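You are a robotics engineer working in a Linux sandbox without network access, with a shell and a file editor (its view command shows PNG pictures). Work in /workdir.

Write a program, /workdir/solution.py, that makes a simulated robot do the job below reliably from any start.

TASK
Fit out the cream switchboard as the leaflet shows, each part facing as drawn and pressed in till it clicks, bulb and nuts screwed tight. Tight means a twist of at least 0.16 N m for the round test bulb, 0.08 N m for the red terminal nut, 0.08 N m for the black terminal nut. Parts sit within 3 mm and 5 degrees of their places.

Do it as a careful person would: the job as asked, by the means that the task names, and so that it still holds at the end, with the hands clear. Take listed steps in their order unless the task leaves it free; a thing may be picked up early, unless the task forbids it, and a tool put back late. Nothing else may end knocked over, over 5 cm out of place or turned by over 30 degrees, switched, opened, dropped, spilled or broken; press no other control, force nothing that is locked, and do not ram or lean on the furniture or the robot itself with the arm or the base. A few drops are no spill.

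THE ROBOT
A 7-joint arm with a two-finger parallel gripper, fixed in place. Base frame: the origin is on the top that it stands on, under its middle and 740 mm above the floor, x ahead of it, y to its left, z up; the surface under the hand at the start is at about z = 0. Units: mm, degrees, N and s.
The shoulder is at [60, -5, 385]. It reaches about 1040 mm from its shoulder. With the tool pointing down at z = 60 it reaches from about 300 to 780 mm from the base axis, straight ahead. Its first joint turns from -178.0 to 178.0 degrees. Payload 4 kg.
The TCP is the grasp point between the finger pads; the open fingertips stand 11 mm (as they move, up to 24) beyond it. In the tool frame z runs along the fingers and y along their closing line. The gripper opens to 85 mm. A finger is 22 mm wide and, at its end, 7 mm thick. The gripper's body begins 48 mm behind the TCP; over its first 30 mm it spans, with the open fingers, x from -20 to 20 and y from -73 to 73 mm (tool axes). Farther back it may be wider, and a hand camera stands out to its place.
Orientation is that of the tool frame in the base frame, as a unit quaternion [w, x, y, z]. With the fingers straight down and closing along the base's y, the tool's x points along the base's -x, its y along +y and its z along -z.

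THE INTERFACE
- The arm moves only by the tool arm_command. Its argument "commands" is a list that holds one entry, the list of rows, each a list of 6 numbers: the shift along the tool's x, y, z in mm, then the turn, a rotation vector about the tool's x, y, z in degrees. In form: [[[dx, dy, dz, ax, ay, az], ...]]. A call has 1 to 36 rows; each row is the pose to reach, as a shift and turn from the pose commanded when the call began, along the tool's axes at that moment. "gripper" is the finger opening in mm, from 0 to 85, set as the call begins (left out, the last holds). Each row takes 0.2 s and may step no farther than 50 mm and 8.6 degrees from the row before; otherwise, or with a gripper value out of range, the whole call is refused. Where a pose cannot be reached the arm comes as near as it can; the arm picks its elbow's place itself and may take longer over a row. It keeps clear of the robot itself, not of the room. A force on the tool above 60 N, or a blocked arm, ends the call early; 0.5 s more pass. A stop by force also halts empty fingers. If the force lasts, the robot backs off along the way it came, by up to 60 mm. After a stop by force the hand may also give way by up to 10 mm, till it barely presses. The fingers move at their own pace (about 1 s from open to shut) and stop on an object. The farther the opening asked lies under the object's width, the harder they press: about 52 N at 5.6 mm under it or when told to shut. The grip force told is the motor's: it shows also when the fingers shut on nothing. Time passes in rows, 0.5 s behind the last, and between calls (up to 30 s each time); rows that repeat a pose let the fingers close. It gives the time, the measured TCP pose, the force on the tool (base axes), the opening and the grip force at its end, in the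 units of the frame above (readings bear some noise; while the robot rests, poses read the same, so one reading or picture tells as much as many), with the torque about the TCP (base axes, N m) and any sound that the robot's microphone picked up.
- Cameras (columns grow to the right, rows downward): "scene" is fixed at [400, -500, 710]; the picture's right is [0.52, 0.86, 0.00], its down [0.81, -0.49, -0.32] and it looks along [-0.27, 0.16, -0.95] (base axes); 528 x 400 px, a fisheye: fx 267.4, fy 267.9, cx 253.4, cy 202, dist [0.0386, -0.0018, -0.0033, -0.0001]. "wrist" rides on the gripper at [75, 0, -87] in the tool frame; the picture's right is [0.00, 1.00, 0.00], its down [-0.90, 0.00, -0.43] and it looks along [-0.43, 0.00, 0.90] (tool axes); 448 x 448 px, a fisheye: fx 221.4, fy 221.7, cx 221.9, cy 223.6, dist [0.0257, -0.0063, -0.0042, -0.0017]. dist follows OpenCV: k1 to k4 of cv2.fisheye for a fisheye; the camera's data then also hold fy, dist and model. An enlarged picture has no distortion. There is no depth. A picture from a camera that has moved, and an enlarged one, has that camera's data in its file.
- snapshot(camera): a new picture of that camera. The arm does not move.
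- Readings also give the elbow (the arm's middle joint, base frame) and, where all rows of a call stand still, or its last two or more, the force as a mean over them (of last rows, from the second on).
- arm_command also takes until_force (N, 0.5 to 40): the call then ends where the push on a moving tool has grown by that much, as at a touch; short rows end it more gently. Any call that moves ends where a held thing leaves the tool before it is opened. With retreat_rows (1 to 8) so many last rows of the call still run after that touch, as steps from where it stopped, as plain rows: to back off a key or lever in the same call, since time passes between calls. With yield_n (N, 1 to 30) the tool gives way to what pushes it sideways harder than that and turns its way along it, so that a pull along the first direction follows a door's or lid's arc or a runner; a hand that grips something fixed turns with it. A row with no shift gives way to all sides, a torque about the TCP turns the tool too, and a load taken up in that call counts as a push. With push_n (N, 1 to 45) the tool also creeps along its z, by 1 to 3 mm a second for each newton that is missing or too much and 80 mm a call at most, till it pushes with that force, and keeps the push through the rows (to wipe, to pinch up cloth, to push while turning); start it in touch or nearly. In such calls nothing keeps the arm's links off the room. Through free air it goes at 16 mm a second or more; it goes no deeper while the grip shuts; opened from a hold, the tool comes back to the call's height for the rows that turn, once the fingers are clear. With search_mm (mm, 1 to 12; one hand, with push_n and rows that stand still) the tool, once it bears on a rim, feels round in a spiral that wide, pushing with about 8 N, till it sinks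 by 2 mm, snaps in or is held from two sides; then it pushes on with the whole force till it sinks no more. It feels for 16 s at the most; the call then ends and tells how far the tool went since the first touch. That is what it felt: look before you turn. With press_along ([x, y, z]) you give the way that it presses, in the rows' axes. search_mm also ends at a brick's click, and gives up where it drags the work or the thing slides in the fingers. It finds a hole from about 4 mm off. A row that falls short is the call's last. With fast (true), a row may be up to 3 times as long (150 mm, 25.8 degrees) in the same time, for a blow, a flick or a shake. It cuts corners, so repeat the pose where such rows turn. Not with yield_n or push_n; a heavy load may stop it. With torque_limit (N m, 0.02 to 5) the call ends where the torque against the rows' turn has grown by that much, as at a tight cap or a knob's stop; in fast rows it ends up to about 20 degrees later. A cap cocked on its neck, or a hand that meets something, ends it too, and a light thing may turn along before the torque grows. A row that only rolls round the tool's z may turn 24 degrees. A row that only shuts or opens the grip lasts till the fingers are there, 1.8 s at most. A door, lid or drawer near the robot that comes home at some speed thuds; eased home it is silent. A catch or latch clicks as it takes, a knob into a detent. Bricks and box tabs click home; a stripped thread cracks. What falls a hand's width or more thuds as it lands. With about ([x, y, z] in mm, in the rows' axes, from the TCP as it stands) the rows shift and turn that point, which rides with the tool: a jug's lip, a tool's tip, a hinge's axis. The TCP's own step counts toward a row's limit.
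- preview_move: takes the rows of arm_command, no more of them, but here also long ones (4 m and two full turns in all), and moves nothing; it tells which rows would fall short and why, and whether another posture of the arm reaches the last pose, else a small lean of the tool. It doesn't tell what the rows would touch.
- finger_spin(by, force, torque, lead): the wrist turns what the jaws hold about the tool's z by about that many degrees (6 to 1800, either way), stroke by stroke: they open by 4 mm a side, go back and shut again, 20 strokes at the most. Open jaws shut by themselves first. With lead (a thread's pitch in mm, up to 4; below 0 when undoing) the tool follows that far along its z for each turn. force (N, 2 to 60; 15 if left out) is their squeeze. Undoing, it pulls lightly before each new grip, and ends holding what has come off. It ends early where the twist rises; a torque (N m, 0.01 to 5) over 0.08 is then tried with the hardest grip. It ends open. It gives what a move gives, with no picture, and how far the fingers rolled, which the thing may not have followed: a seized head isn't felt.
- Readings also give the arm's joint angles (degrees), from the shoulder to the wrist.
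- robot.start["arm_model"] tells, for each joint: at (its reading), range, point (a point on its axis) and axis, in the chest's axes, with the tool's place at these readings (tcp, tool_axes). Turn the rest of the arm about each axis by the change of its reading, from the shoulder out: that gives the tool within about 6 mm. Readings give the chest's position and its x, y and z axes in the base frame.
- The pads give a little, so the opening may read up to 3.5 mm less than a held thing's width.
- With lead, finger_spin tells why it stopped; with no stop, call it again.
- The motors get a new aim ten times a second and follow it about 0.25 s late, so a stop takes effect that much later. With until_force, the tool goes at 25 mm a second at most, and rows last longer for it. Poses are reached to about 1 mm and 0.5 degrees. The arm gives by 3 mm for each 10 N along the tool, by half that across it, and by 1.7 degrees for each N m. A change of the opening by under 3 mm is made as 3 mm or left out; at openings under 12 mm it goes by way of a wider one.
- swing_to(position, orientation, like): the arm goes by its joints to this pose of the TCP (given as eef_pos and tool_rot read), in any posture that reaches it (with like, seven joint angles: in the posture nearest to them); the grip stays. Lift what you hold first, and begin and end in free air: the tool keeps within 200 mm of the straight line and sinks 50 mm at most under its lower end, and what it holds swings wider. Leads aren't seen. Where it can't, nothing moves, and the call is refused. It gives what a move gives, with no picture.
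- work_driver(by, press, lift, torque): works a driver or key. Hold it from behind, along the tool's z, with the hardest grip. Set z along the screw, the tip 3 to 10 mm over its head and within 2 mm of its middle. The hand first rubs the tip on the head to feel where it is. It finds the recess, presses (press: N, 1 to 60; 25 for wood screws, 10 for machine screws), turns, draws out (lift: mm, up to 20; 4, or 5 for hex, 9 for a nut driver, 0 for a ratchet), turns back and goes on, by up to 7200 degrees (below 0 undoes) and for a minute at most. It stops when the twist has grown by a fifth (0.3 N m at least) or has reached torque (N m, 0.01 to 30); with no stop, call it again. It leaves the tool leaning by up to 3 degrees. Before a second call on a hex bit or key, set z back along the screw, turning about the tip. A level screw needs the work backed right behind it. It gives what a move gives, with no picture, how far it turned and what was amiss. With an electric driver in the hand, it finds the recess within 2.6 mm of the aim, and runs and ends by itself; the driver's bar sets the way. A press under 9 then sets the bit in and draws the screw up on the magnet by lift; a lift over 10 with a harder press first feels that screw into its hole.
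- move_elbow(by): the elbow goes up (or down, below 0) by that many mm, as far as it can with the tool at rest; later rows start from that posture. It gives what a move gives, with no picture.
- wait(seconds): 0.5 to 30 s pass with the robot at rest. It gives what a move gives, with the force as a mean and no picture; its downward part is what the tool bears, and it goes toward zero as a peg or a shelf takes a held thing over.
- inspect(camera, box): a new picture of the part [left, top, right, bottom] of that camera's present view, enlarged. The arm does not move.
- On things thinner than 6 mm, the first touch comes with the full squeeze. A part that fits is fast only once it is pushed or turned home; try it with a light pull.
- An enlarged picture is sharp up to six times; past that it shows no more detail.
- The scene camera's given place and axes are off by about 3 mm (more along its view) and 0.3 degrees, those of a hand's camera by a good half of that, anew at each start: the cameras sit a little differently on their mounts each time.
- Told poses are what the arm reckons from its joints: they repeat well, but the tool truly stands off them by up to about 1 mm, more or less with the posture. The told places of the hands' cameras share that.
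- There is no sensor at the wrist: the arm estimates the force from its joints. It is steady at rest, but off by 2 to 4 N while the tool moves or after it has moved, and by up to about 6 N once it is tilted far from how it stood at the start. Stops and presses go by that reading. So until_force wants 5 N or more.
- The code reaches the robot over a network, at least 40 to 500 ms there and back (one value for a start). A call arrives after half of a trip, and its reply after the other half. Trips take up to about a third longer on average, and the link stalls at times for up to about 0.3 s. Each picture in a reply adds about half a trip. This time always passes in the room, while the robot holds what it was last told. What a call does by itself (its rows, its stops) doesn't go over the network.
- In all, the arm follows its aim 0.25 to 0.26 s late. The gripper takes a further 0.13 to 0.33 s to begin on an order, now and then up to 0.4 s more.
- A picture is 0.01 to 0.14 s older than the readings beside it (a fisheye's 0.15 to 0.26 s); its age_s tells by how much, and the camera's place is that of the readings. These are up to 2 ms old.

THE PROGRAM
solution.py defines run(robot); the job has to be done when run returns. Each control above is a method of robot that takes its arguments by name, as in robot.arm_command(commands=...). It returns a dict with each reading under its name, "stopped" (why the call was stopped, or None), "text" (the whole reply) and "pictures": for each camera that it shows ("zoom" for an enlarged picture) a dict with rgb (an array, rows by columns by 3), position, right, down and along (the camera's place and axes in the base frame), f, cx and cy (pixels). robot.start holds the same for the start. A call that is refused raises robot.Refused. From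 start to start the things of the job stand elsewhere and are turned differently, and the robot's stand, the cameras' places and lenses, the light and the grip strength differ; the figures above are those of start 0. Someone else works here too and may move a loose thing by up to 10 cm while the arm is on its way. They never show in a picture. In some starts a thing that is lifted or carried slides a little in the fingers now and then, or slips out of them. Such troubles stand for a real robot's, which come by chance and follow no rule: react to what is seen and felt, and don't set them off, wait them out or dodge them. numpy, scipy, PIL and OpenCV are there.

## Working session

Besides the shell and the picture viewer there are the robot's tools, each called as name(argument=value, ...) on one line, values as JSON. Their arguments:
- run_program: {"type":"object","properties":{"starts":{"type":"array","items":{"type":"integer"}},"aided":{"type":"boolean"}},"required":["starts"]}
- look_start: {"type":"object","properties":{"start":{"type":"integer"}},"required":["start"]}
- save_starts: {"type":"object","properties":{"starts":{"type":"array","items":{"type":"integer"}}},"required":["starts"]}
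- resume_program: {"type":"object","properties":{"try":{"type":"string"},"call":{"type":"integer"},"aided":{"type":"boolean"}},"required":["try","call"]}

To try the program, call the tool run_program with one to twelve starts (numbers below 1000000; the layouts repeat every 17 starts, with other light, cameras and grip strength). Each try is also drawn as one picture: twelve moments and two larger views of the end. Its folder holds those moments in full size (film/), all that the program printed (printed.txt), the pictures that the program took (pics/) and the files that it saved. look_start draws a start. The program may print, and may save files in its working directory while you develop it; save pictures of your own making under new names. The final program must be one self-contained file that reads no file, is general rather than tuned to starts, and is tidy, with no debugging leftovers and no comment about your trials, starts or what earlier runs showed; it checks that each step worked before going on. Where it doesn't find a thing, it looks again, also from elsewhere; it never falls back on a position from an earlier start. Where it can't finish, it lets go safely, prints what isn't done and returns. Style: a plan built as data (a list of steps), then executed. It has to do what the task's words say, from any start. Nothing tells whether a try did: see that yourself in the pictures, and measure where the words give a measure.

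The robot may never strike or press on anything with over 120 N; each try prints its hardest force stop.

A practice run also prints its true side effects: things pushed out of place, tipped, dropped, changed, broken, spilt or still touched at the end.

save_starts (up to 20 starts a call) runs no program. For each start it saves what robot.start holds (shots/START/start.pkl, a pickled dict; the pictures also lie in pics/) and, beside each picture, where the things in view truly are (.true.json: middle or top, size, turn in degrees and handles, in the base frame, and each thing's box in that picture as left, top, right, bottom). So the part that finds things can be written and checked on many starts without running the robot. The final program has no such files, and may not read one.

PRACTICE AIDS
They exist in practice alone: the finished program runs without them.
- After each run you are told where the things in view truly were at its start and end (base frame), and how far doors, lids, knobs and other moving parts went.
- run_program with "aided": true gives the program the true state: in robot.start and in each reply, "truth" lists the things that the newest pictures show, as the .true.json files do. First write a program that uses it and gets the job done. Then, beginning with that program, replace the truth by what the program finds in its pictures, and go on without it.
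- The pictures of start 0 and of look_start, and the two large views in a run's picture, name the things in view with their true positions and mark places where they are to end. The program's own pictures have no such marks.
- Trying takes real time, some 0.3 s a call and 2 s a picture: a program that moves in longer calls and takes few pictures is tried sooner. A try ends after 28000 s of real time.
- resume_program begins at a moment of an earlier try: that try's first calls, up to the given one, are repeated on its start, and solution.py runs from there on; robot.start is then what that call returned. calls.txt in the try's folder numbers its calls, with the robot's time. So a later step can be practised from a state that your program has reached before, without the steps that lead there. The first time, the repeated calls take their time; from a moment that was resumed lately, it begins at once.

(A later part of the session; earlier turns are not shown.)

```bash
cd /workdir && cat src/f_bench.py src/e_arm.py
```

```text
# ---------------------------------------------------------------------------------------------------------------------
# Knowing the work place
# ---------------------------------------------------------------------------------------------------------------------

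STATIONS = [(x, y) for x, ys in ((360, (-160, 200)), (-20, (200, -160)), (-400, (200, -160))) for y in ys]
SURVEY_HEIGHT = 560.0
SURVEY_HALF = 220.0
SPOT_PITCH = 10.0


def square(plane, half):
    return apply(plane, np.insert(lattice((-half, -half), (half, half), half), 2, 0, axis=1))


def around(thing, margin=10):
    """Points that frame a thing in a picture."""
    return thing.middle + (thing.corners - thing.middle) * (1 + margin / thing.kind.radius)


def table_cells(spot, half):
    cells = lattice(spot[:2] - half, spot[:2] + half, SPOT_PITCH / 2)
    return set(map(tuple, np.round(cells / SPOT_PITCH).astype(int).tolist()))


def disc(diameter):
    return cv2.getStructuringElement(cv2.MORPH_ELLIPSE, (diameter, diameter))


class Bench:
    """What stands where, the looks that find it out, and the arm's ways between it all."""

    def __init__(self, arm):
        self.arm = arm
        self.room = [Thing(TABLE, np.eye(4)), Thing(ROBOT, np.eye(4))]
        self.board = self.rack = None
        self.fitted, self.loose, self.clutter = {}, [], []
        self.held = None
        self.bare = set()

    def known(self, but=None):
        things = (*self.room, self.board, self.rack, *self.fitted.values(), *self.loose)
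        return [thing for thing in things if thing and thing is not but]

    def obstacles(self, but=None):
        return self.known(but) + self.clutter

    def in_hand(self):
        return replace(self.held, pose=self.arm.pose @ self.held.pose)

    def floor_under(self, part):
        """The height of the table, the rack or the board, whichever is under the part."""
        for support, top in ((self.rack, RACK_TOP), (self.board, BOARD_TOP)):
            if np.all(np.abs(apply(inverse(support.pose), part.middle)[:2]) < support.solids[0].high[:2]):
                return top
        return 0.0

    def travel(self, joints):
        """Swings to a posture by a free route; by another if that is refused, and from higher up if there is none."""
        arm, refusals = self.arm, 0
        for _ in range(5):
            found = routes(arm.joints, joints, load_balls(arm.gap, self.held), self.obstacles(), ALL_LEVELS)
            route = list(itertools.islice(found, 1 + 3 * refusals))
            if not route:
                arm.feel(shift(z=40) @ arm.pose)
            elif all(arm.swing(posture) for posture in route[-1]):
                return
            refusals += bool(route)
        raise Setback("there is no free way for the arm")

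    def sight(self, points, but=None):
        """A view of the points, and the things other than `but` that may show in it."""
        view = self.arm.look(points)
        if view is None:
            raise Setback("the camera cannot see the place")
        others = self.known(but) + [Thing(finger_solids(self.arm.gap) + PALM, self.arm.pose)]
        return view, others + ([self.in_hand()] if self.held and but is not self.held else [])

    def look_down(self, spot, height, spins=(0, 90, 180, 270)):
        """Brings the hand camera to this height, as nearly over the spot as is easy, and aims it there."""
        way = spot[:2] - SHOULDER[:2]
        bearing = np.degrees(np.arctan2(way[1], way[0]))
        tools, costs = [], []
        for swerve, radius, spin in itertools.product(range(-45, 46, 15), range(240, 601, 60), spins):
            eye = SHOULDER * (1, 1, 0) + apply(turn(Z, bearing + swerve), radius * X) + height * Z
            along = unit(spot - eye)
            across = unit(np.cross(along, apply(turn(Z, bearing + swerve + spin), X)))
            tools.append(frame(np.cross(across, along), across, along, eye) @ turn(Y, 5) @ shift(*-self.arm.mount[:3, 3]))
            costs.append((angle(along, -Z) / 14) ** 2)
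        effort, joints = ease(np.array(tools), 0)
        options = [Stand(tools[k], None, joints[k, side], effort[k, side] + costs[k]) for k, side in np.argwhere(np.isfinite(effort))]
        stand = roomiest(options, self.arm.joints, 85, [replace(thing, doubt=thing.doubt + 25) for thing in self.obstacles()], 20)
        if not stand:
            raise Setback("there is no place to look from")
        self.travel(stand.joints)
        self.arm.rest()

    def locate(self, kind, spots, reach, known=None):
        """Finds a large thing near one of the spots, wherever it was known to be; looks on till a match is sure."""
        matches = []
        for spot in spots:
            try:
                self.look_down(spot, SURVEY_HEIGHT)
                view, others = self.sight(square(shift(*spot), reach + 0.6 * kind.radius), known)
                patch = Patch(view, others, shift(*spot), reach + 1.6 * kind.radius + 40, 6.0)
                thing = best_match(patch, search(patch, [kind], reach, 4)).thing
                view, others = self.sight(around(thing, 50), known)
            except Setback:
                continue
            thing = refine(thing, [(view, others)], ON_TOP, reaches=(20, 14, 10, 7, 5, 3))
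            patch = Patch(view, others, shift(*thing.middle[:2]), 1.6 * kind.radius + 20, kind.radius / 70, [thing])
            match = best_match(patch, [thing, replace(thing, pose=thing.pose @ turn(Z, 180))])
            if min(match.shown, match.edges, match.paint) > 0.45:
                matches.append(match)
                if match.edges > 0.7:
                    break
        if not matches:
            raise Setback(f"the {kind.name} is not to be seen")
        return max(matches, key=attrgetter("edges")).thing

    def calibrate(self):
        """Finds the board's exact pose, and how the camera truly sits on the hand, from views all round the board."""
        spot, sights = self.board.middle, []
        for height, spin in ((SURVEY_HEIGHT, 0), (340, 0), (230, 0), (230, 90), (340, 90), (SURVEY_HEIGHT, 180), (340, 180), (340, 270)):
            try:
                self.look_down(spot, height, [spin])
                sights.append(self.sight(self.board.corners, self.board))
            except Setback:
                continue
        told = [view.pose for view, _ in sights]
        doubts, twists = np.array([10, 10, 0.3, 0.03, 0.03, 3, 1.5, 1.5, 2, 0.25, 0.25, 0.25]), np.zeros(12)
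        start = self.board.pose
        for reach in (6, 4, 2.5, 1.5, 1.5):
            twists += solve([edge_equations(self.board, *sight, reach, spot) for sight in sights], doubts, -twists)
            self.board.pose = moved(start, twists[:6], spot)
            self.arm.mount_error = shift(*twists[6:9]) @ turn(twists[9:])
            for (view, _), pose in zip(sights, told):
                view.pose = pose @ self.arm.mount_error

    def explore(self):
        """Finds the board, the leaflet, the rack and the loose things."""
        self.clutter = [Thing([block("unseen", 4000, 4000, 0, 300)], np.eye(4))]
        self.arm.glide(shift(z=max(420 - self.arm.pose[2, 3], 0)) @ self.arm.pose, gripper=85)
        self.board = self.locate(BOARD, [apply(turn(Z, bearing), 340 * X) for bearing in (10, -30, 50, -70, 90)], 190)
        self.room.append(Thing(WALLS, self.board.pose))
        leaflet = self.locate(LEAFLET, apply(self.board.pose, [[0, 200, 0], [-200, 200, 0], [200, 200, 0]]), 130)
        self.room.append(Thing(LEAFLET_STAND, leaflet.pose, 6.0))
        self.clutter = [Thing([block("unseen", 4000, 4000, 0, 80)], np.eye(4))]
        self.calibrate()
        self.find_rack()
        self.clutter = []
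        self.survey_all()

    def find_rack(self):
        spots = [self.rack.middle * (1, 1, 0)] if self.rack else []
        spots += list(apply(self.board.pose, [[x, y, 0] for y in (100, -130) for x in (-330, 330)]))
        self.rack = self.locate(RACK, spots, 130, self.rack)

    def survey_all(self, offset=(0, 0), until=lambda: False):
        for x, y in STATIONS:
            if not until():
                self.survey(apply(self.board.pose, [x + offset[0], y + offset[1], 0]))

    def survey(self, spot, on_board=False):
        """Looks down on the table round the spot, and notes anew all that lies there."""
        plane = shift(*spot[:2], BOARD_TOP) @ turn(Z, heading(self.board.pose))
        self.arm.grip(85)
        try:
            self.look_down(spot * (1, 1, 0), SURVEY_HEIGHT)
        except Setback:
            return
        eye = (self.arm.pose @ self.arm.mount)[:3, 3]
        floor = shift(z=-BOARD_TOP) @ plane
        plane = shift(*(eye - floor[:3, 3]) * BOARD_TOP / eye[2]) @ floor
        half = SURVEY_HALF * (1 - BOARD_TOP / eye[2])
        blinds = [*self.room, self.board, Thing(finger_solids(85) + PALM, self.arm.pose)]
        for things in (self.loose, self.clutter):
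            things[:] = [thing for thing in things if np.abs(apply(inverse(floor), thing.middle)[:2]).max() > SURVEY_HALF - 35
                         or trace(blinds, eye, (thing.middle - eye)[None])[0][0] < 1 or self.floor_under(thing) == RACK_TOP]
        patches = []
        for x, y in itertools.product((-0.5, 0.5), repeat=2):
            try:
                patches.append(Patch(*self.sight(square(plane @ shift(x * half, y * half), 0.55 * half)), plane, half, 2.0))
            except Setback:
                continue
        if patches:
            self.sort_out(patches, on_board)

    def sort_out(self, patches, on_board):
        """Takes a closer picture of all that stands out in the patches; what is no part is noted as clutter."""
        ground, cell, eye = patches[0].ground, patches[0].cell, patches[0].view.eye
        seen = np.any([patch.open for patch in patches], 0) & (on_board | (ground[..., 2] < 1))
        odds = np.max([np.delete(patch.odds, [CHANNEL["table"]], 0).max(0) for patch in patches], 0)
        odd = ((cv2.GaussianBlur(np.maximum(odds, 0), (0, 0), 1.5) > 0.45) & seen).astype(np.uint8)
        spots = np.round(ground[..., :2] / SPOT_PITCH).astype(int)
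        self.bare |= set(map(tuple, spots[seen & (ground[..., 2] < 1)].tolist()))
        self.bare -= set(map(tuple, spots[odd > 0].tolist()))
        odd[cv2.dilate(cv2.morphologyEx(odd, cv2.MORPH_OPEN, disc(45)), disc(9)) > 0] = 0
        fixtures = [*self.room[1:], self.board, self.rack]
        for _ in range(40):
            thickness = cv2.distanceTransform(np.pad(odd, 1), cv2.DIST_L2, 5)[1:-1, 1:-1] * cell
            peak = np.unravel_index(np.argmax((thickness >= 5) * (thickness + cv2.GaussianBlur(thickness, (0, 0), 2))), odd.shape)
            if thickness[peak] < 5:
                break
            spot = ground[peak] + (eye - ground[peak]) * (1, 1, 0) * 12 / eye[2]
            match = self.identify(spot)
            done = np.linalg.norm(ground - ground[peak], axis=-1) < thickness[peak] + (6 if match else 16)
            if match:
                self.loose.append(replace(match.thing, doubt=2.0))
                covered = np.isfinite(trace([match.thing], eye, patches[0].rays)[0]).reshape(odd.shape)
                done |= cv2.dilate(covered.astype(np.uint8), disc(7)) > 0
            elif thickness[peak] > 8 and spot[2] < 1 and clearance(balls([spot + 20 * Z], 0), fixtures) >= 30:
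                rim = cv2.convexHull(ground[done & (odd > 0)][:, :2].astype(np.float32))[:, 0]
                height = np.clip(4 * thickness[peak], 20, 150)
                self.clutter.append(Thing([Solid("clutter", [[*xy, z] for xy in rim for z in (0, height)])], np.eye(4), 3.0))
            odd[done] = 0

    def identify(self, spot):
        """The part that lies at the spot, if there is one."""
        try:
            view, others = self.sight(square(shift(*spot) @ shift(z=12), 58))
        except Setback:
            return None
        match = recognise(view, others, spot, KINDS)
        twin = any(np.linalg.norm(thing.middle - match.thing.middle) < 18 for thing in self.loose)
        return match if match.good and not twin else None

    def free_spots(self, near, count, apart):
        """Roomy places of the bare table that are easy to work at, not far from a point and well apart from each other."""
        cells = np.array(sorted(self.bare))
        low = cells.min(0) - 1
        bare = np.zeros(cells.max(0) - low + 2, np.uint8)
        bare[tuple((cells - low).T)] = 1
        margin = cv2.distanceTransform(bare, cv2.DIST_L2, 5)[tuple((cells - low).T)] * SPOT_PITCH
        spots = np.insert(cells * SPOT_PITCH, 2, 0, axis=1)
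        room, headroom = (distances(spots + z * Z, self.obstacles()[1:]) for z in (15, 180))
        cost = ((np.linalg.norm(spots[:, :2] - SHOULDER[:2], axis=1) - 420) / 130) ** 2 + 3 * (70 / np.minimum(margin, 110)) ** 2
        cost += np.linalg.norm(spots - self.board.pose[:3, 3], axis=1) / 300 + np.linalg.norm(spots - near, axis=1) / 200
        cost += np.maximum(150 - headroom, 0) / 40 + np.maximum(np.degrees(np.arctan2(spots[:, 1], spots[:, 0])) - 70, 0) / 12
        chosen = []
        for spot in spots[np.argsort(cost)][((margin > 35) & (room > 50))[np.argsort(cost)]]:
            if len(chosen) < count and all(np.linalg.norm(spot - other) > apart for other in chosen):
                chosen.append(spot)
        return chosen

    def lift_off(self, part):
        """Notes that a loose part no longer lies where it did."""
        self.loose.remove(part)
        if self.floor_under(part) < 1:
            self.bare |= table_cells(part.middle, part.kind.radius + 8)


# ---------------------------------------------------------------------------------------------------------------------
# The arm and its camera
# ---------------------------------------------------------------------------------------------------------------------

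class Setback(Exception):
    """A step did not go as planned; the job looks again at the given spots and tries anew."""

    def __init__(self, message, *spots):
        super().__init__(message)
        self.spots = list(spots)


class Impasse(Setback):
    """A setback that trying anew is not likely to mend."""


def tool_pose(reading):
    pose = shift(*reading["eef_pos"])
    pose[:3, :3] = Rotation.from_quat(np.roll(reading["tool_rot"], -1)).as_matrix()
    return pose


def camera_pose(picture):
    pose = frame(picture["right"], picture["down"], picture["along"], picture["position"])
    pose[:3, :3] = Rotation.from_matrix(pose[:3, :3]).as_matrix()
    return pose


class Arm:
    def __init__(self, robot):
        self.robot, self.sounds = robot, []
        self.note(robot.start)
        self.lens = robot.start["pictures"].get("wrist") or robot.snapshot(camera="wrist")["pictures"]["wrist"]
        self.mount = inverse(self.pose) @ camera_pose(self.lens)
        self.mount_error = np.eye(4)

    def note(self, reply):
        self.reply, self.pose = reply, tool_pose(reply)
        self.joints, self.gap = np.array(reply["joint angles"], float), reply["finger_gap"]
        self.force = np.array(reply.get("mean force", reply["wrist_force"]), float)
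        if reply.get("heard"):
            self.sounds.append(str(reply["heard"]))
        return reply["stopped"]

    def call(self, control, **arguments):
        try:
            return getattr(self.robot, control)(**arguments)
        except self.robot.Refused as refusal:
            raise Setback(f"{control} was refused ({refusal})") from None

    def send(self, rows, **options):
        return self.note(self.call("arm_command", commands=[np.asarray(rows, float).tolist()], **options))

    def stay(self, rows=1, **options):
        return self.send(np.zeros((rows, 6)), **options)

    def rest(self):
        self.note(self.call("wait", seconds=0.5))

    def grip(self, opening):
        self.stay(gripper=float(np.clip(opening, 0, 85)))

    def glide(self, target, step=25.0, **options):
        """Moves the tool straight to the target; tells why it stopped short, if it did."""
        change = inverse(self.pose) @ target
        twist = np.concatenate([change[:3, 3], rotvec(change)])
        count = int(np.clip(np.ceil(max(np.linalg.norm(twist[:3]) / step, np.linalg.norm(twist[3:]) / 5)), 1, 35))
        return self.send(np.minimum(np.arange(1, count + 2) / count, 1)[:, None] * twist, **options)

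    def miss(self, target):
        change = inverse(self.pose) @ target
        return max(np.linalg.norm(change[:3, 3]), np.linalg.norm(rotvec(change)))

    def reach(self, target, within=2.0, **options):
        """Glides to the target, and again while it is off by more than `within` mm or degrees."""
        for _ in range(5):
            if self.glide(target, **options) and self.miss(target) > 2:
                raise Setback(f"the arm was stopped ({self.reply['stopped']})")
            if self.miss(target) < within:
                return
        if self.miss(target) > 2:
            raise Setback("the arm fell short")

    def feel(self, target, force=8.0):
        """Moves slowly toward the target till it is there or a touch has stopped it twice; gives the way that is left."""
        left = np.inf
        for _ in range(6):
            stopped = self.glide(target, 4.0, until_force=force)
            before, left = left, np.linalg.norm(target[:3, 3] - self.pose[:3, 3])
            if left < 1.2 or before - left < 1.0 or (not stopped and left < 2.0):
                break
        return left

    def swing(self, joints):
        """Swings to a posture near by, in halves if that is refused; tells whether it got there."""
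        tool = forward(joints)[2]
        quaternion = np.roll(Rotation.from_matrix(tool[:3, :3]).as_quat(), 1)
        try:
            reply = self.call("swing_to", position=tool[:3, 3].tolist(), orientation=quaternion.tolist(), like=joints.tolist())
        except Setback:
            return np.abs(joints - self.joints).max() > 20 and self.swing((self.joints + joints) / 2) and self.swing(joints)
        if self.note(reply):
            raise Setback(f"a swing was stopped ({reply['stopped']})")
        return True

    def look(self, points):
        """An enlarged picture of the hand camera that takes in these points; None if they are out of its view."""
        local = apply(inverse(self.pose @ self.mount), points)
        off_axis = np.arctan2(np.linalg.norm(local[:, :2], axis=1), local[:, 2])
        bent = off_axis * np.polyval([*self.lens["dist"][::-1], 1], off_axis ** 2)
        pixels = unit(local[:, :2]) * bent[:, None] * (self.lens["f"], self.lens["fy"]) + (self.lens["cx"], self.lens["cy"])
        box = np.clip(np.concatenate([pixels.min(0), pixels.max(0)]), 30, 417).round().astype(int)
        if off_axis.min() > 1 or min(box[2:] - box[:2]) < 16:
            return None
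        picture = self.call("inspect", camera="wrist", box=box.tolist())["pictures"]["zoom"]
        return View(picture, camera_pose(picture) @ self.mount_error)
```

```bash
cd /workdir && cat src/c_vision.py
```

```text
# ---------------------------------------------------------------------------------------------------------------------
# Seeing
# ---------------------------------------------------------------------------------------------------------------------

# Paints against the table's: log brightness and its spread, log(red / green), log(blue / yellow), spread of these.
PAINTS = {
    "table": (-0.12, 0.3, 0.0, 0.0, 0.025), "cream": (0.58, 0.3, 0.15, -0.3, 0.04), "wood": (0.28, 0.35, 0.32, -0.57, 0.06),
    "white": (0.7, 0.25, 0.12, -0.17, 0.04), "silver": (0.53, 0.2, 0.09, -0.1, 0.03), "shade": (0.3, 0.3, 0.12, -0.16, 0.04),
    "grey": (-0.1, 0.3, 0.13, -0.17, 0.035), "black": (-0.4, 0.42, 0.1, -0.1, 0.035), "hole": (-1.4, 0.6, 0.16, -0.24, 0.12),
    "steel": (0.25, 0.5, 0.09, -0.12, 0.06), "brown": (-0.45, 0.4, 0.33, -0.33, 0.06), "brass": (-0.1, 0.55, 0.36, -0.95, 0.09),
    "red": (-0.15, 0.4, 0.95, -0.58, 0.08), "orange": (-0.1, 0.4, 0.68, -1.2, 0.09), "blue": (0.03, 0.3, -0.27, 0.58, 0.07),
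    "green": (-0.2, 0.4, -0.6, -0.3, 0.1),
}
CHANNEL = {paint: k for k, paint in enumerate(PAINTS)}
TINTS = np.array([[1 / 3, 1 / 3, 1 / 3], [1, -1, 0], [-0.5, -0.5, 1]])
EDGE_CONTRAST = 6.0
EDGE_WORTH = 6.0
ON_TOP = (10, 10, 0.01, 0.01, 0.01, 20)


def trace(things, eye, rays):
    """For each ray from the eye: the multiple of it at which it meets a thing (inf if never), and the paint there."""
    first, paints = np.full(len(rays), np.inf), np.full(len(rays), "", "U8")
    ways = unit(rays)
    for thing in things:
        low, high = thing.bounds()
        middle = (low + high) / 2 - eye
        near = np.flatnonzero(middle @ middle - (ways @ middle) ** 2 < np.sum((high - low) ** 2) / 4)
        if len(near):
            depth, which = cast(thing.solids, apply(inverse(thing.pose), eye), rays[near] @ thing.pose[:3, :3])
            nearer = depth < first[near]
            first[near[nearer]] = depth[nearer]
            paints[near[nearer]] = np.array([solid.paint for solid in thing.solids])[which[nearer]]
    return first, paints


def outline(thing, view, others=(), spacing=5.0):
    """Points on the visible outlines of a thing's solids, with their pixels and the outward normals in the picture."""
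    eye = apply(inverse(thing.pose), view.eye)
    points, outward, normals, owners = [], [], [], []
    for k, solid in enumerate(thing.solids):
        pixels = view.project(apply(thing.pose, solid.points))
        ring = cv2.convexHull(pixels.astype(np.float32), returnPoints=False)[:, 0]
        sides = pixels[np.roll(ring, -1)] - pixels[ring]
        lengths = np.minimum(np.linalg.norm(sides, axis=1), 3000) + 1e-6
        at = np.arange(spacing / 2, lengths.sum(), spacing)
        side = np.minimum(np.searchsorted(np.cumsum(lengths), at), len(ring) - 1)
        share = 1 - (np.cumsum(lengths)[side] - at) / lengths[side]
        a, b = solid.points[ring[side]], solid.points[np.roll(ring, -1)[side]]
        out = unit(np.cross(b - a, a - eye))
        out *= np.sign(np.sum(out * (a - solid.points.mean(0)), 1))[:, None]
        points.append(a + share[:, None] * (b - a) + solid.bevel * out)
        outward.append(out)
        normals.append(unit(sides[side][:, ::-1] * (1, -1)))
        owners.append(np.full(len(at), k))
    keep = view.shows(view.project(apply(thing.pose, np.concatenate(points))), 6)
    points, outward, normals, owners = (np.concatenate(rows)[keep] for rows in (points, outward, normals, owners))
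    depth, behind = cast(thing.solids, eye, points + 0.3 * outward - eye, owners)
    paints = np.array([solid.paint for solid in thing.solids] + [""])
    keep = ((depth - 1) * np.linalg.norm(points - eye, axis=1) > -1.0) & (paints[behind] != paints[owners])
    points = apply(thing.pose, points)
    for side in (-1.5, 1.5):
        beside = points + side * outward @ thing.pose[:3, :3].T - view.eye
        keep &= (trace(others, view.eye, beside)[0] - 1) * np.linalg.norm(beside, axis=1) > -3
    return points[keep], view.project(points[keep]), normals[keep]


def nearest_edges(view, pixels, normals, reach):
    """For each pixel: how far along its normal the likeliest edge lies (px), and how clear that edge is (0 to 1)."""
    steps = np.arange(-reach - 1.5, reach + 1.6, 0.5)
    along = normals[:, ::-1] * (1, -1)
    profile = np.mean([sample(view.smooth, (pixels + k * along)[:, None] + steps[:, None] * normals[:, None])
                       for k in (-2, 0, 2)], 0)
    slope, steps = np.linalg.norm(profile[:, 4:] - profile[:, :-4], axis=2), steps[2:-2]
    before, middle, after = slope[:, :-2], slope[:, 1:-1], slope[:, 2:]
    clearness = np.where((middle >= before) & (middle > after), middle ** 2 / (middle ** 2 + EDGE_CONTRAST ** 2), 0)
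    best = np.argmax(clearness * middle ** 0.5 * np.exp(-1.4 * (steps[1:-1] / reach) ** 2), 1)
    pick = np.arange(len(pixels)), best
    vertex = 0.25 * (before - after)[pick] / np.minimum((before - 2 * middle + after)[pick], -1e-6)
    return steps[1:-1][best] + np.clip(vertex, -0.5, 0.5), clearness[pick]


def edge_equations(thing, view, others, reach, pivot):
    """Weighted linear equations for a twist of the thing about the pivot, and one of the camera in its own axes."""
    points, pixels, normals = outline(thing, view, others)
    reach = np.clip(reach * view.scale(pivot), 2.5, 30)
    offsets, clearness = nearest_edges(view, pixels, normals, reach)
    local = apply(inverse(view.pose), points)
    pull = np.column_stack([normals, -np.sum(normals * local[:, :2], 1) / local[:, 2]]) * view.f / local[:, 2:]
    push = pull @ view.pose[:3, :3].T
    rows = np.hstack([push, np.radians(np.cross(points - pivot, push)), -pull, -np.radians(np.cross(local, pull))])
    return rows, offsets, clearness, np.full(len(rows), reach / 3)


def solve(equations, doubts, prior):
    """The robust solution of stacked edge equations for unknowns that are expected at `prior`, give or take `doubts`."""
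    rows, offsets, clearness, spread = (np.concatenate(parts) for parts in zip(*equations))
    answer = np.zeros(len(doubts))
    for narrowing in (2, 1.4, 1, 0.7, 0.7, 0.7):
        weights = clearness / (1 + ((offsets - rows @ answer) / (narrowing * spread)) ** 2) ** 2 / (3 * spread) ** 2
        answer = np.linalg.solve(rows.T * weights @ rows + np.diag(doubts ** -2.0), rows.T @ (weights * offsets) + prior / doubts ** 2)
    return answer


def refine(thing, sights, doubts, axes=np.eye(4), reaches=(3, 1.5, 0.8)):
    """The thing moved so that its outlines lie on the edges in the sights (views, each with what may hide it).

    `doubts` are those of its shift and turn along the given axes; `reaches` are how far (mm) edges are sought.
    """
    pivot = thing.middle
    basis = np.kron(np.eye(2), axes[:3, :3])
    start, twist = thing.pose, np.zeros(6)
    for reach in reaches:
        equations = [edge_equations(thing, view, others, reach, pivot + basis[:3, :3] @ twist[:3]) for view, others in sights]
        twist += solve([(rows[:, :6] @ basis, *rest) for rows, *rest in equations], np.asarray(doubts, float), -twist)
        thing = replace(thing, pose=moved(start, basis @ twist, pivot))
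    return thing


def likeness(colours, paint):
    """The log likelihood of colours for a paint; sheen and shade move a colour mostly toward grey or away from it."""
    light, light_spread, *tint, spread = PAINTS[paint]
    strength = np.array(tint) - PAINTS["black"][2:4]
    long_spread = spread + 0.25 * np.linalg.norm(strength) * (paint != "table")
    way = unit(strength + 1e-6)
    lighter, off = (colours[..., 0] - light) / light_spread, colours[..., 1:] - tint
    square = (np.maximum(lighter, -lighter / 2) ** 2
              + (off @ way / long_spread) ** 2 + (off @ (-way[1], way[0]) / spread) ** 2)
    return -3.5 * np.log1p(square / 4) - 0.5 * np.log(light_spread * long_spread * spread)


class Patch:
    """A square of a plane as a view shows it: for each cell the odds of each paint against the bare top behind it.

    The cells of the things that are `expected` in it do not count for the colour of the table.
    """

    def __init__(self, view, others, plane, half, cell, expected=()):
        self.view, self.others, self.centre, self.cell = view, others, plane[:3, 3], cell
        steps = cell * np.arange(-round(half / cell), round(half / cell) + 1)
        self.points = apply(plane, np.stack([*np.meshgrid(steps, steps, indexing="ij"), np.zeros((len(steps),) * 2)], -1))
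        self.rays = self.points.reshape(-1, 3) - view.eye
        pixels = view.project(self.points)
        depth, behind = (layer.reshape(pixels.shape[:2]) for layer in trace(others, view.eye, self.rays))
        self.ground = view.eye + np.minimum(depth, 100)[..., None] * (self.points - view.eye)
        tops = {paint: (behind == paint) & (self.ground[..., 2] > height - 1) & (depth > 0.995)
                for paint, height in (("table", 0), ("cream", BOARD_TOP), ("wood", RACK_TOP))}
        self.open = view.shows(pixels) & np.any(list(tops.values()), 0)
        self.open = cv2.erode(self.open.astype(np.uint8), np.ones((int(2 / cell) * 2 + 1,) * 2)) > 0
        self.rgb = sample(cv2.GaussianBlur(view.rgb, (0, 0), max(0.4 * cell * view.scale(self.centre), 1.0)), pixels)
        colours = np.log(self.rgb + 6) @ TINTS.T
        own = sum(tops[paint][..., None] * np.array(PAINTS[paint])[[0, 2, 3]] for paint in ("cream", "wood"))
        clear = np.isinf(trace(expected, view.eye, self.rays)[0]).reshape(self.open.shape)
        colours -= self.table_colour(colours - own, self.open & clear)
        likes = np.array([likeness(colours, paint) for paint in PAINTS])
        bare = sum(top * likes[CHANNEL[paint]] for paint, top in tops.items())
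        self.odds = np.tanh((likes - np.maximum(bare, likes.max(0) - 4.5)) / 3) * self.open

    def table_colour(self, colours, usable):
        """The colour of the table in each cell's light; but for things that are plainly blue, it is the bluest in sight."""
        blueness = colours[..., 2] - colours[..., 1]
        plain = usable & (blueness < 0.72)
        if plain.sum() < 20:
            return np.array([4.5, -0.11, 0.1])
        plain &= blueness > np.percentile(blueness[plain], 85) - 0.12
        usual = np.median(colours[plain], 0)
        alike = usable * np.exp(-0.5 * np.sum(((colours - usual) / (0.5, 0.045, 0.06)) ** 2, -1))
        sums = cv2.GaussianBlur(np.dstack([alike[..., None] * (colours - usual), alike]), (0, 0), 20 / self.cell)
        return usual + sums[..., :3] / (sums[..., 3:] + 0.03) * (0.5, 1, 1)

    def layers(self):
        """What a cell is worth to a stencil: one layer for each paint, then one for each of four edge directions."""
        slopes = np.stack([cv2.Sobel(self.rgb, cv2.CV_32F, 1 - k, k) / 4 for k in (1, 0)], -1)
        edges = []
        for turned in np.radians([0, 45, 90, 135]):
            across, along = (np.sum((slopes @ (np.cos(a), np.sin(a))) ** 2, -1) for a in (turned, turned + np.pi / 2))
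            clear = across / (across + 2 * along + (1.5 * EDGE_CONTRAST) ** 2)
            edges.append((0.5 * clear + 0.5 * cv2.dilate(clear, np.ones((3, 3))) - 0.4) * self.open)
        return np.concatenate([self.odds * self.cell, np.array(edges) * EDGE_WORTH]).astype(np.float32)

    def slide(self, stencil, pose, reach):
        """On a level patch: the best score of the stencil within `reach` of the pose, and the shift that gives it."""
        points = apply(pose, stencil.points)
        rise = (points[:, 2:] - self.centre[2]) / (self.view.eye[2] - points[:, 2:])
        span = round(reach / self.cell)
        cells = np.round((points + (points - self.view.eye) * rise - self.centre)[:, :2] / self.cell).astype(int)
        layers = np.concatenate([stencil.paints, len(PAINTS) + np.round((stencil.normals + heading(pose)) / 45).astype(int) % 4])
        windows = np.lib.stride_tricks.sliding_window_view(self.layers, (2 * span + 1,) * 2, axis=(1, 2))
        scores = windows[(layers, *np.clip(cells + len(self.points) // 2 - span, 0, windows.shape[1] - 1).T)].sum(0)
        way = np.subtract(np.divmod(scores.argmax(), 2 * span + 1), span) * self.cell / (1 + rise.mean())
        return scores.max() * self.cell, shift(*way)


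class Stencil:
    """A thing as a view sees it along some rays: points with their paints, then outline points with their normals."""

    def __init__(self, thing, view, rays, spacing):
        depth, paints = trace([thing], view.eye, rays)
        hit = np.isfinite(depth)
        rim, pixels, normals = outline(thing, view, spacing=spacing * view.scale(thing.pose[:3, 3]))
        flat = view.rays(pixels + normals * 0.1)
        flat = flat / flat[:, 2:] - (rim - view.eye) / (rim - view.eye)[:, 2:]
        self.points = np.concatenate([view.eye + depth[hit, None] * rays[hit], rim])
        self.paints = np.array([CHANNEL[paint] for paint in paints[hit]], int)
        self.normals = np.degrees(np.arctan2(flat[:, 1], flat[:, 0]))


@functools.lru_cache(None)
def stencils(kind, cell):
    """The stencils of a kind's rests as seen from straight above."""
    above = View({"f": 4000.0, "cx": 300.0, "cy": 300.0, "rgb": np.zeros((601, 601, 3))}, shift(z=4000) @ turn(X, 180))
    steps = cell * (np.ceil(kind.radius / cell) + 0.5)
    rays = np.insert(lattice((-steps, -steps), (steps, steps), cell + 1e-6), 2, 0, axis=1) - above.eye
    return [Stencil(Thing(kind.solids, rest), above, rays, cell) for rest in kind.rests]


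def search(patch, kinds, reach, count):
    """The likeliest things of these kinds that rest on a level patch within `reach` of its middle."""
    found = []
    for kind in kinds:
        for rest, stencil in zip(kind.rests, stencils(kind, patch.cell)):
            period = 360 / (kind.folds if abs(rest[2, 2]) > 0.999 else 1)
            yaws = np.linspace(0, period, int(period / min(np.degrees(2.5 * patch.cell / kind.radius), 15)), endpoint=False)
            poses = [shift(*patch.centre) @ turn(Z, yaw) for yaw in yaws]
            span = min(reach, 0.75 * kind.radius + 3) if kind in KINDS else reach
            scores, shifts = zip(*[patch.slide(stencil, pose, span) for pose in poses])
            peaks = np.flatnonzero((scores >= np.roll(scores, 1)) & (scores >= np.roll(scores, -1)))
            found += [(scores[k], Thing(kind.solids, shifts[k] @ poses[k] @ rest, kind=kind))
                      for k in sorted(peaks, key=lambda k: -scores[k])[:4]]
    ranked = [thing for _, thing in sorted(found, key=lambda pair: -pair[0])]
    roomy = (thing for thing in ranked if clearance(balls(thing.corners, 0), patch.others) > -3 * patch.cell)
    return list(itertools.islice(roomy, count)) or ranked[:count]


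def edge_support(thing, view, others):
    """The length of the thing's visible outlines (mm), and the share of it on which the picture has an edge."""
    scale = view.scale(thing.pose[:3, 3])
    _, pixels, normals = outline(thing, view, others, 3.0)
    slack = max(0.6 * scale, 1.2)
    offsets, clearness = nearest_edges(view, pixels, normals, 2 * slack)
    return 3.0 * len(pixels) / scale, np.sum(clearness / (1 + (offsets / slack) ** 4)) / max(len(pixels), 1)


@dataclass(eq=False)
class Match:
    """How well a thing explains a patch, in all and on average by its paints and its edges.

    `shown` is the share of it that is in sight, `spill` the share of its surroundings that is not bare.
    """
    thing: Thing
    total: float
    paint: float
    edges: float
    shown: float
    spill: float

    @property
    def good(self):
        return self.shown > 0.45 and self.edges > 0.5 and self.spill < 0.3 and self.thing.merit > 0.8

    @property
    def worth(self):
        return self.total * (1 if self.good else 0.5)


def judge(patch, thing):
    depth, paints = trace([thing], patch.view.eye, patch.rays)
    hit = np.flatnonzero(np.isfinite(depth) & patch.open.ravel())
    odds = patch.odds.reshape(len(PAINTS), -1)[[CHANNEL[paint] for paint in paints[hit]], hit]
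    length, support = edge_support(thing, patch.view, patch.others)
    total = odds.sum() * patch.cell ** 2 + EDGE_WORTH * length * (support - 0.45)
    paint = odds.sum() / max(len(hit), 1)
    distance = cv2.distanceTransform(np.isinf(depth).reshape(patch.open.shape).astype(np.uint8), cv2.DIST_L2, 3) * patch.cell
    ring = patch.open & (distance > 2.5) & (distance < 6 + patch.cell)
    spill = np.sum(patch.odds.max(0)[ring] > 0.7) / max(ring.sum(), 1)
    shown = len(hit) / max(np.isfinite(depth).sum(), 1)
    return Match(replace(thing, merit=paint + support - spill), total, paint, support, shown, spill)


def settle(patch, thing):
    """The match of a thing on a level patch, once it is slid into place and laid on the edges."""
    way = patch.slide(Stencil(thing, patch.view, patch.rays, patch.cell), np.eye(4), 6 * patch.cell)[1]
    reaches = patch.cell * np.array([2, 1.3, 0.8])
    return judge(patch, refine(replace(thing, pose=way @ thing.pose), [(patch.view, patch.others)], ON_TOP, reaches=reaches))


def best_match(patch, things):
    return max((settle(patch, thing) for thing in things), key=attrgetter("worth"))


def recognise(view, others, spot, kinds):
    """The part that best explains what rests near the spot."""
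    patch = Patch(view, others, shift(*spot), 70, 1.0)
    rough = [settle(patch, thing) for thing in search(Patch(view, others, shift(*spot), 76, 2.0), kinds, 26, 12)]
    fine = []
    for match in {max(rough, key=attrgetter(measure)) for measure in ("total", "worth")}:
        first = match.thing
        patch = Patch(view, others, shift(*first.middle[:2], spot[2]), first.kind.radius + 24, 1.0, [first])
        fine.append(best_match(patch, [first] + search(patch, [first.kind], 8, 10)))
    return max(fine, key=attrgetter("worth"))


def look_alikes(part):
    """The part as it is thought to lie, and turned about its own axis in the ways that are easily taken for that."""
    kind = part.kind
    upright = abs(part.pose[2, 2]) > 0.9
    count = (24 if kind is KNOB else 4) if upright else 2
    return [replace(part, pose=part.pose @ turn(Z, yaw)) for yaw in np.arange(0, 360 / kind.folds, 360 / count)]


def confirm(part, view, others, doubts):
    """The best match for a part that is expected within some mm of its pose."""
    toward = unit(view.eye - part.middle)
    side = unit(np.cross(toward, view.pose[:3, 1]))
    plane = frame(side, np.cross(toward, side), toward, part.middle + part.kind.radius * toward)
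    patch = Patch(view, others, plane, part.kind.radius + 12, 0.6, [part])

    def best_of(things, reaches):
        return max((judge(patch, refine(thing, [(view, others)], doubts, reaches=reaches)) for thing in things),
                   key=attrgetter("total"))

    nudged = [replace(part, pose=shift(*way) @ part.pose) for way in lattice((-4, -4), (4, 4), 4)]
    return best_of(look_alikes(best_of(nudged, (4, 2, 1, 0.6)).thing), (2, 1, 0.6))


def measure_in_hand(part, tool, view, others):
    """The held part laid on its edges, and the share of them found.

    It can only have slid along the pads, and it is taken to have done so only if that explains the picture clearly better.
    """
    def fit(x, z, tilt, doubt):
        start = replace(part, pose=moved(part.pose, np.kron(np.eye(2), tool[:3, :3]) @ (x, 0, z, 0, tilt, 0), part.middle))
        doubts = (doubt, 1.5, doubt, 1, 2 * doubt, 1)
        fitted = refine(start, [(view, others)], doubts, tool, (3.5, 2, 1, 0.6) if doubt > 1 else (2, 1.5, 1, 0.6))
        slid = np.linalg.norm(fitted.corners - part.corners, axis=1).mean()
        support = edge_support(fitted, view, others)[1]
        return support - 0.03 * min(slid, 3) - 0.003 * slid, support, fitted

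    found = [fit(0, 0, 0, 0.3), fit(0, 0, 0, 4)]
    if max(entry[0] for entry in found) < 0.8:
        found += [fit(*slide, 4) for slide in itertools.product((0, -5, 5), (0, -5, 5), (0, -10, 10))]
    return max(found, key=lambda entry: entry[0])[:0:-1]


def measure_in_seat(part, view, others):
    """How far a part stands above the pose at which it is home, and the share of its edges found there."""
    found = []
    for rise in np.arange(0, part.kind.entry, 3.0):
        start = replace(part, pose=shift(z=rise) @ part.pose)
        fitted = refine(start, [(view, others)], (0.4, 0.4, 3, 1, 1, 1), reaches=(1.5, 1, 0.6))
        found.append((edge_support(fitted, view, others)[1], (fitted.pose - part.pose)[2, 3]))
    return max(found)[::-1]
```

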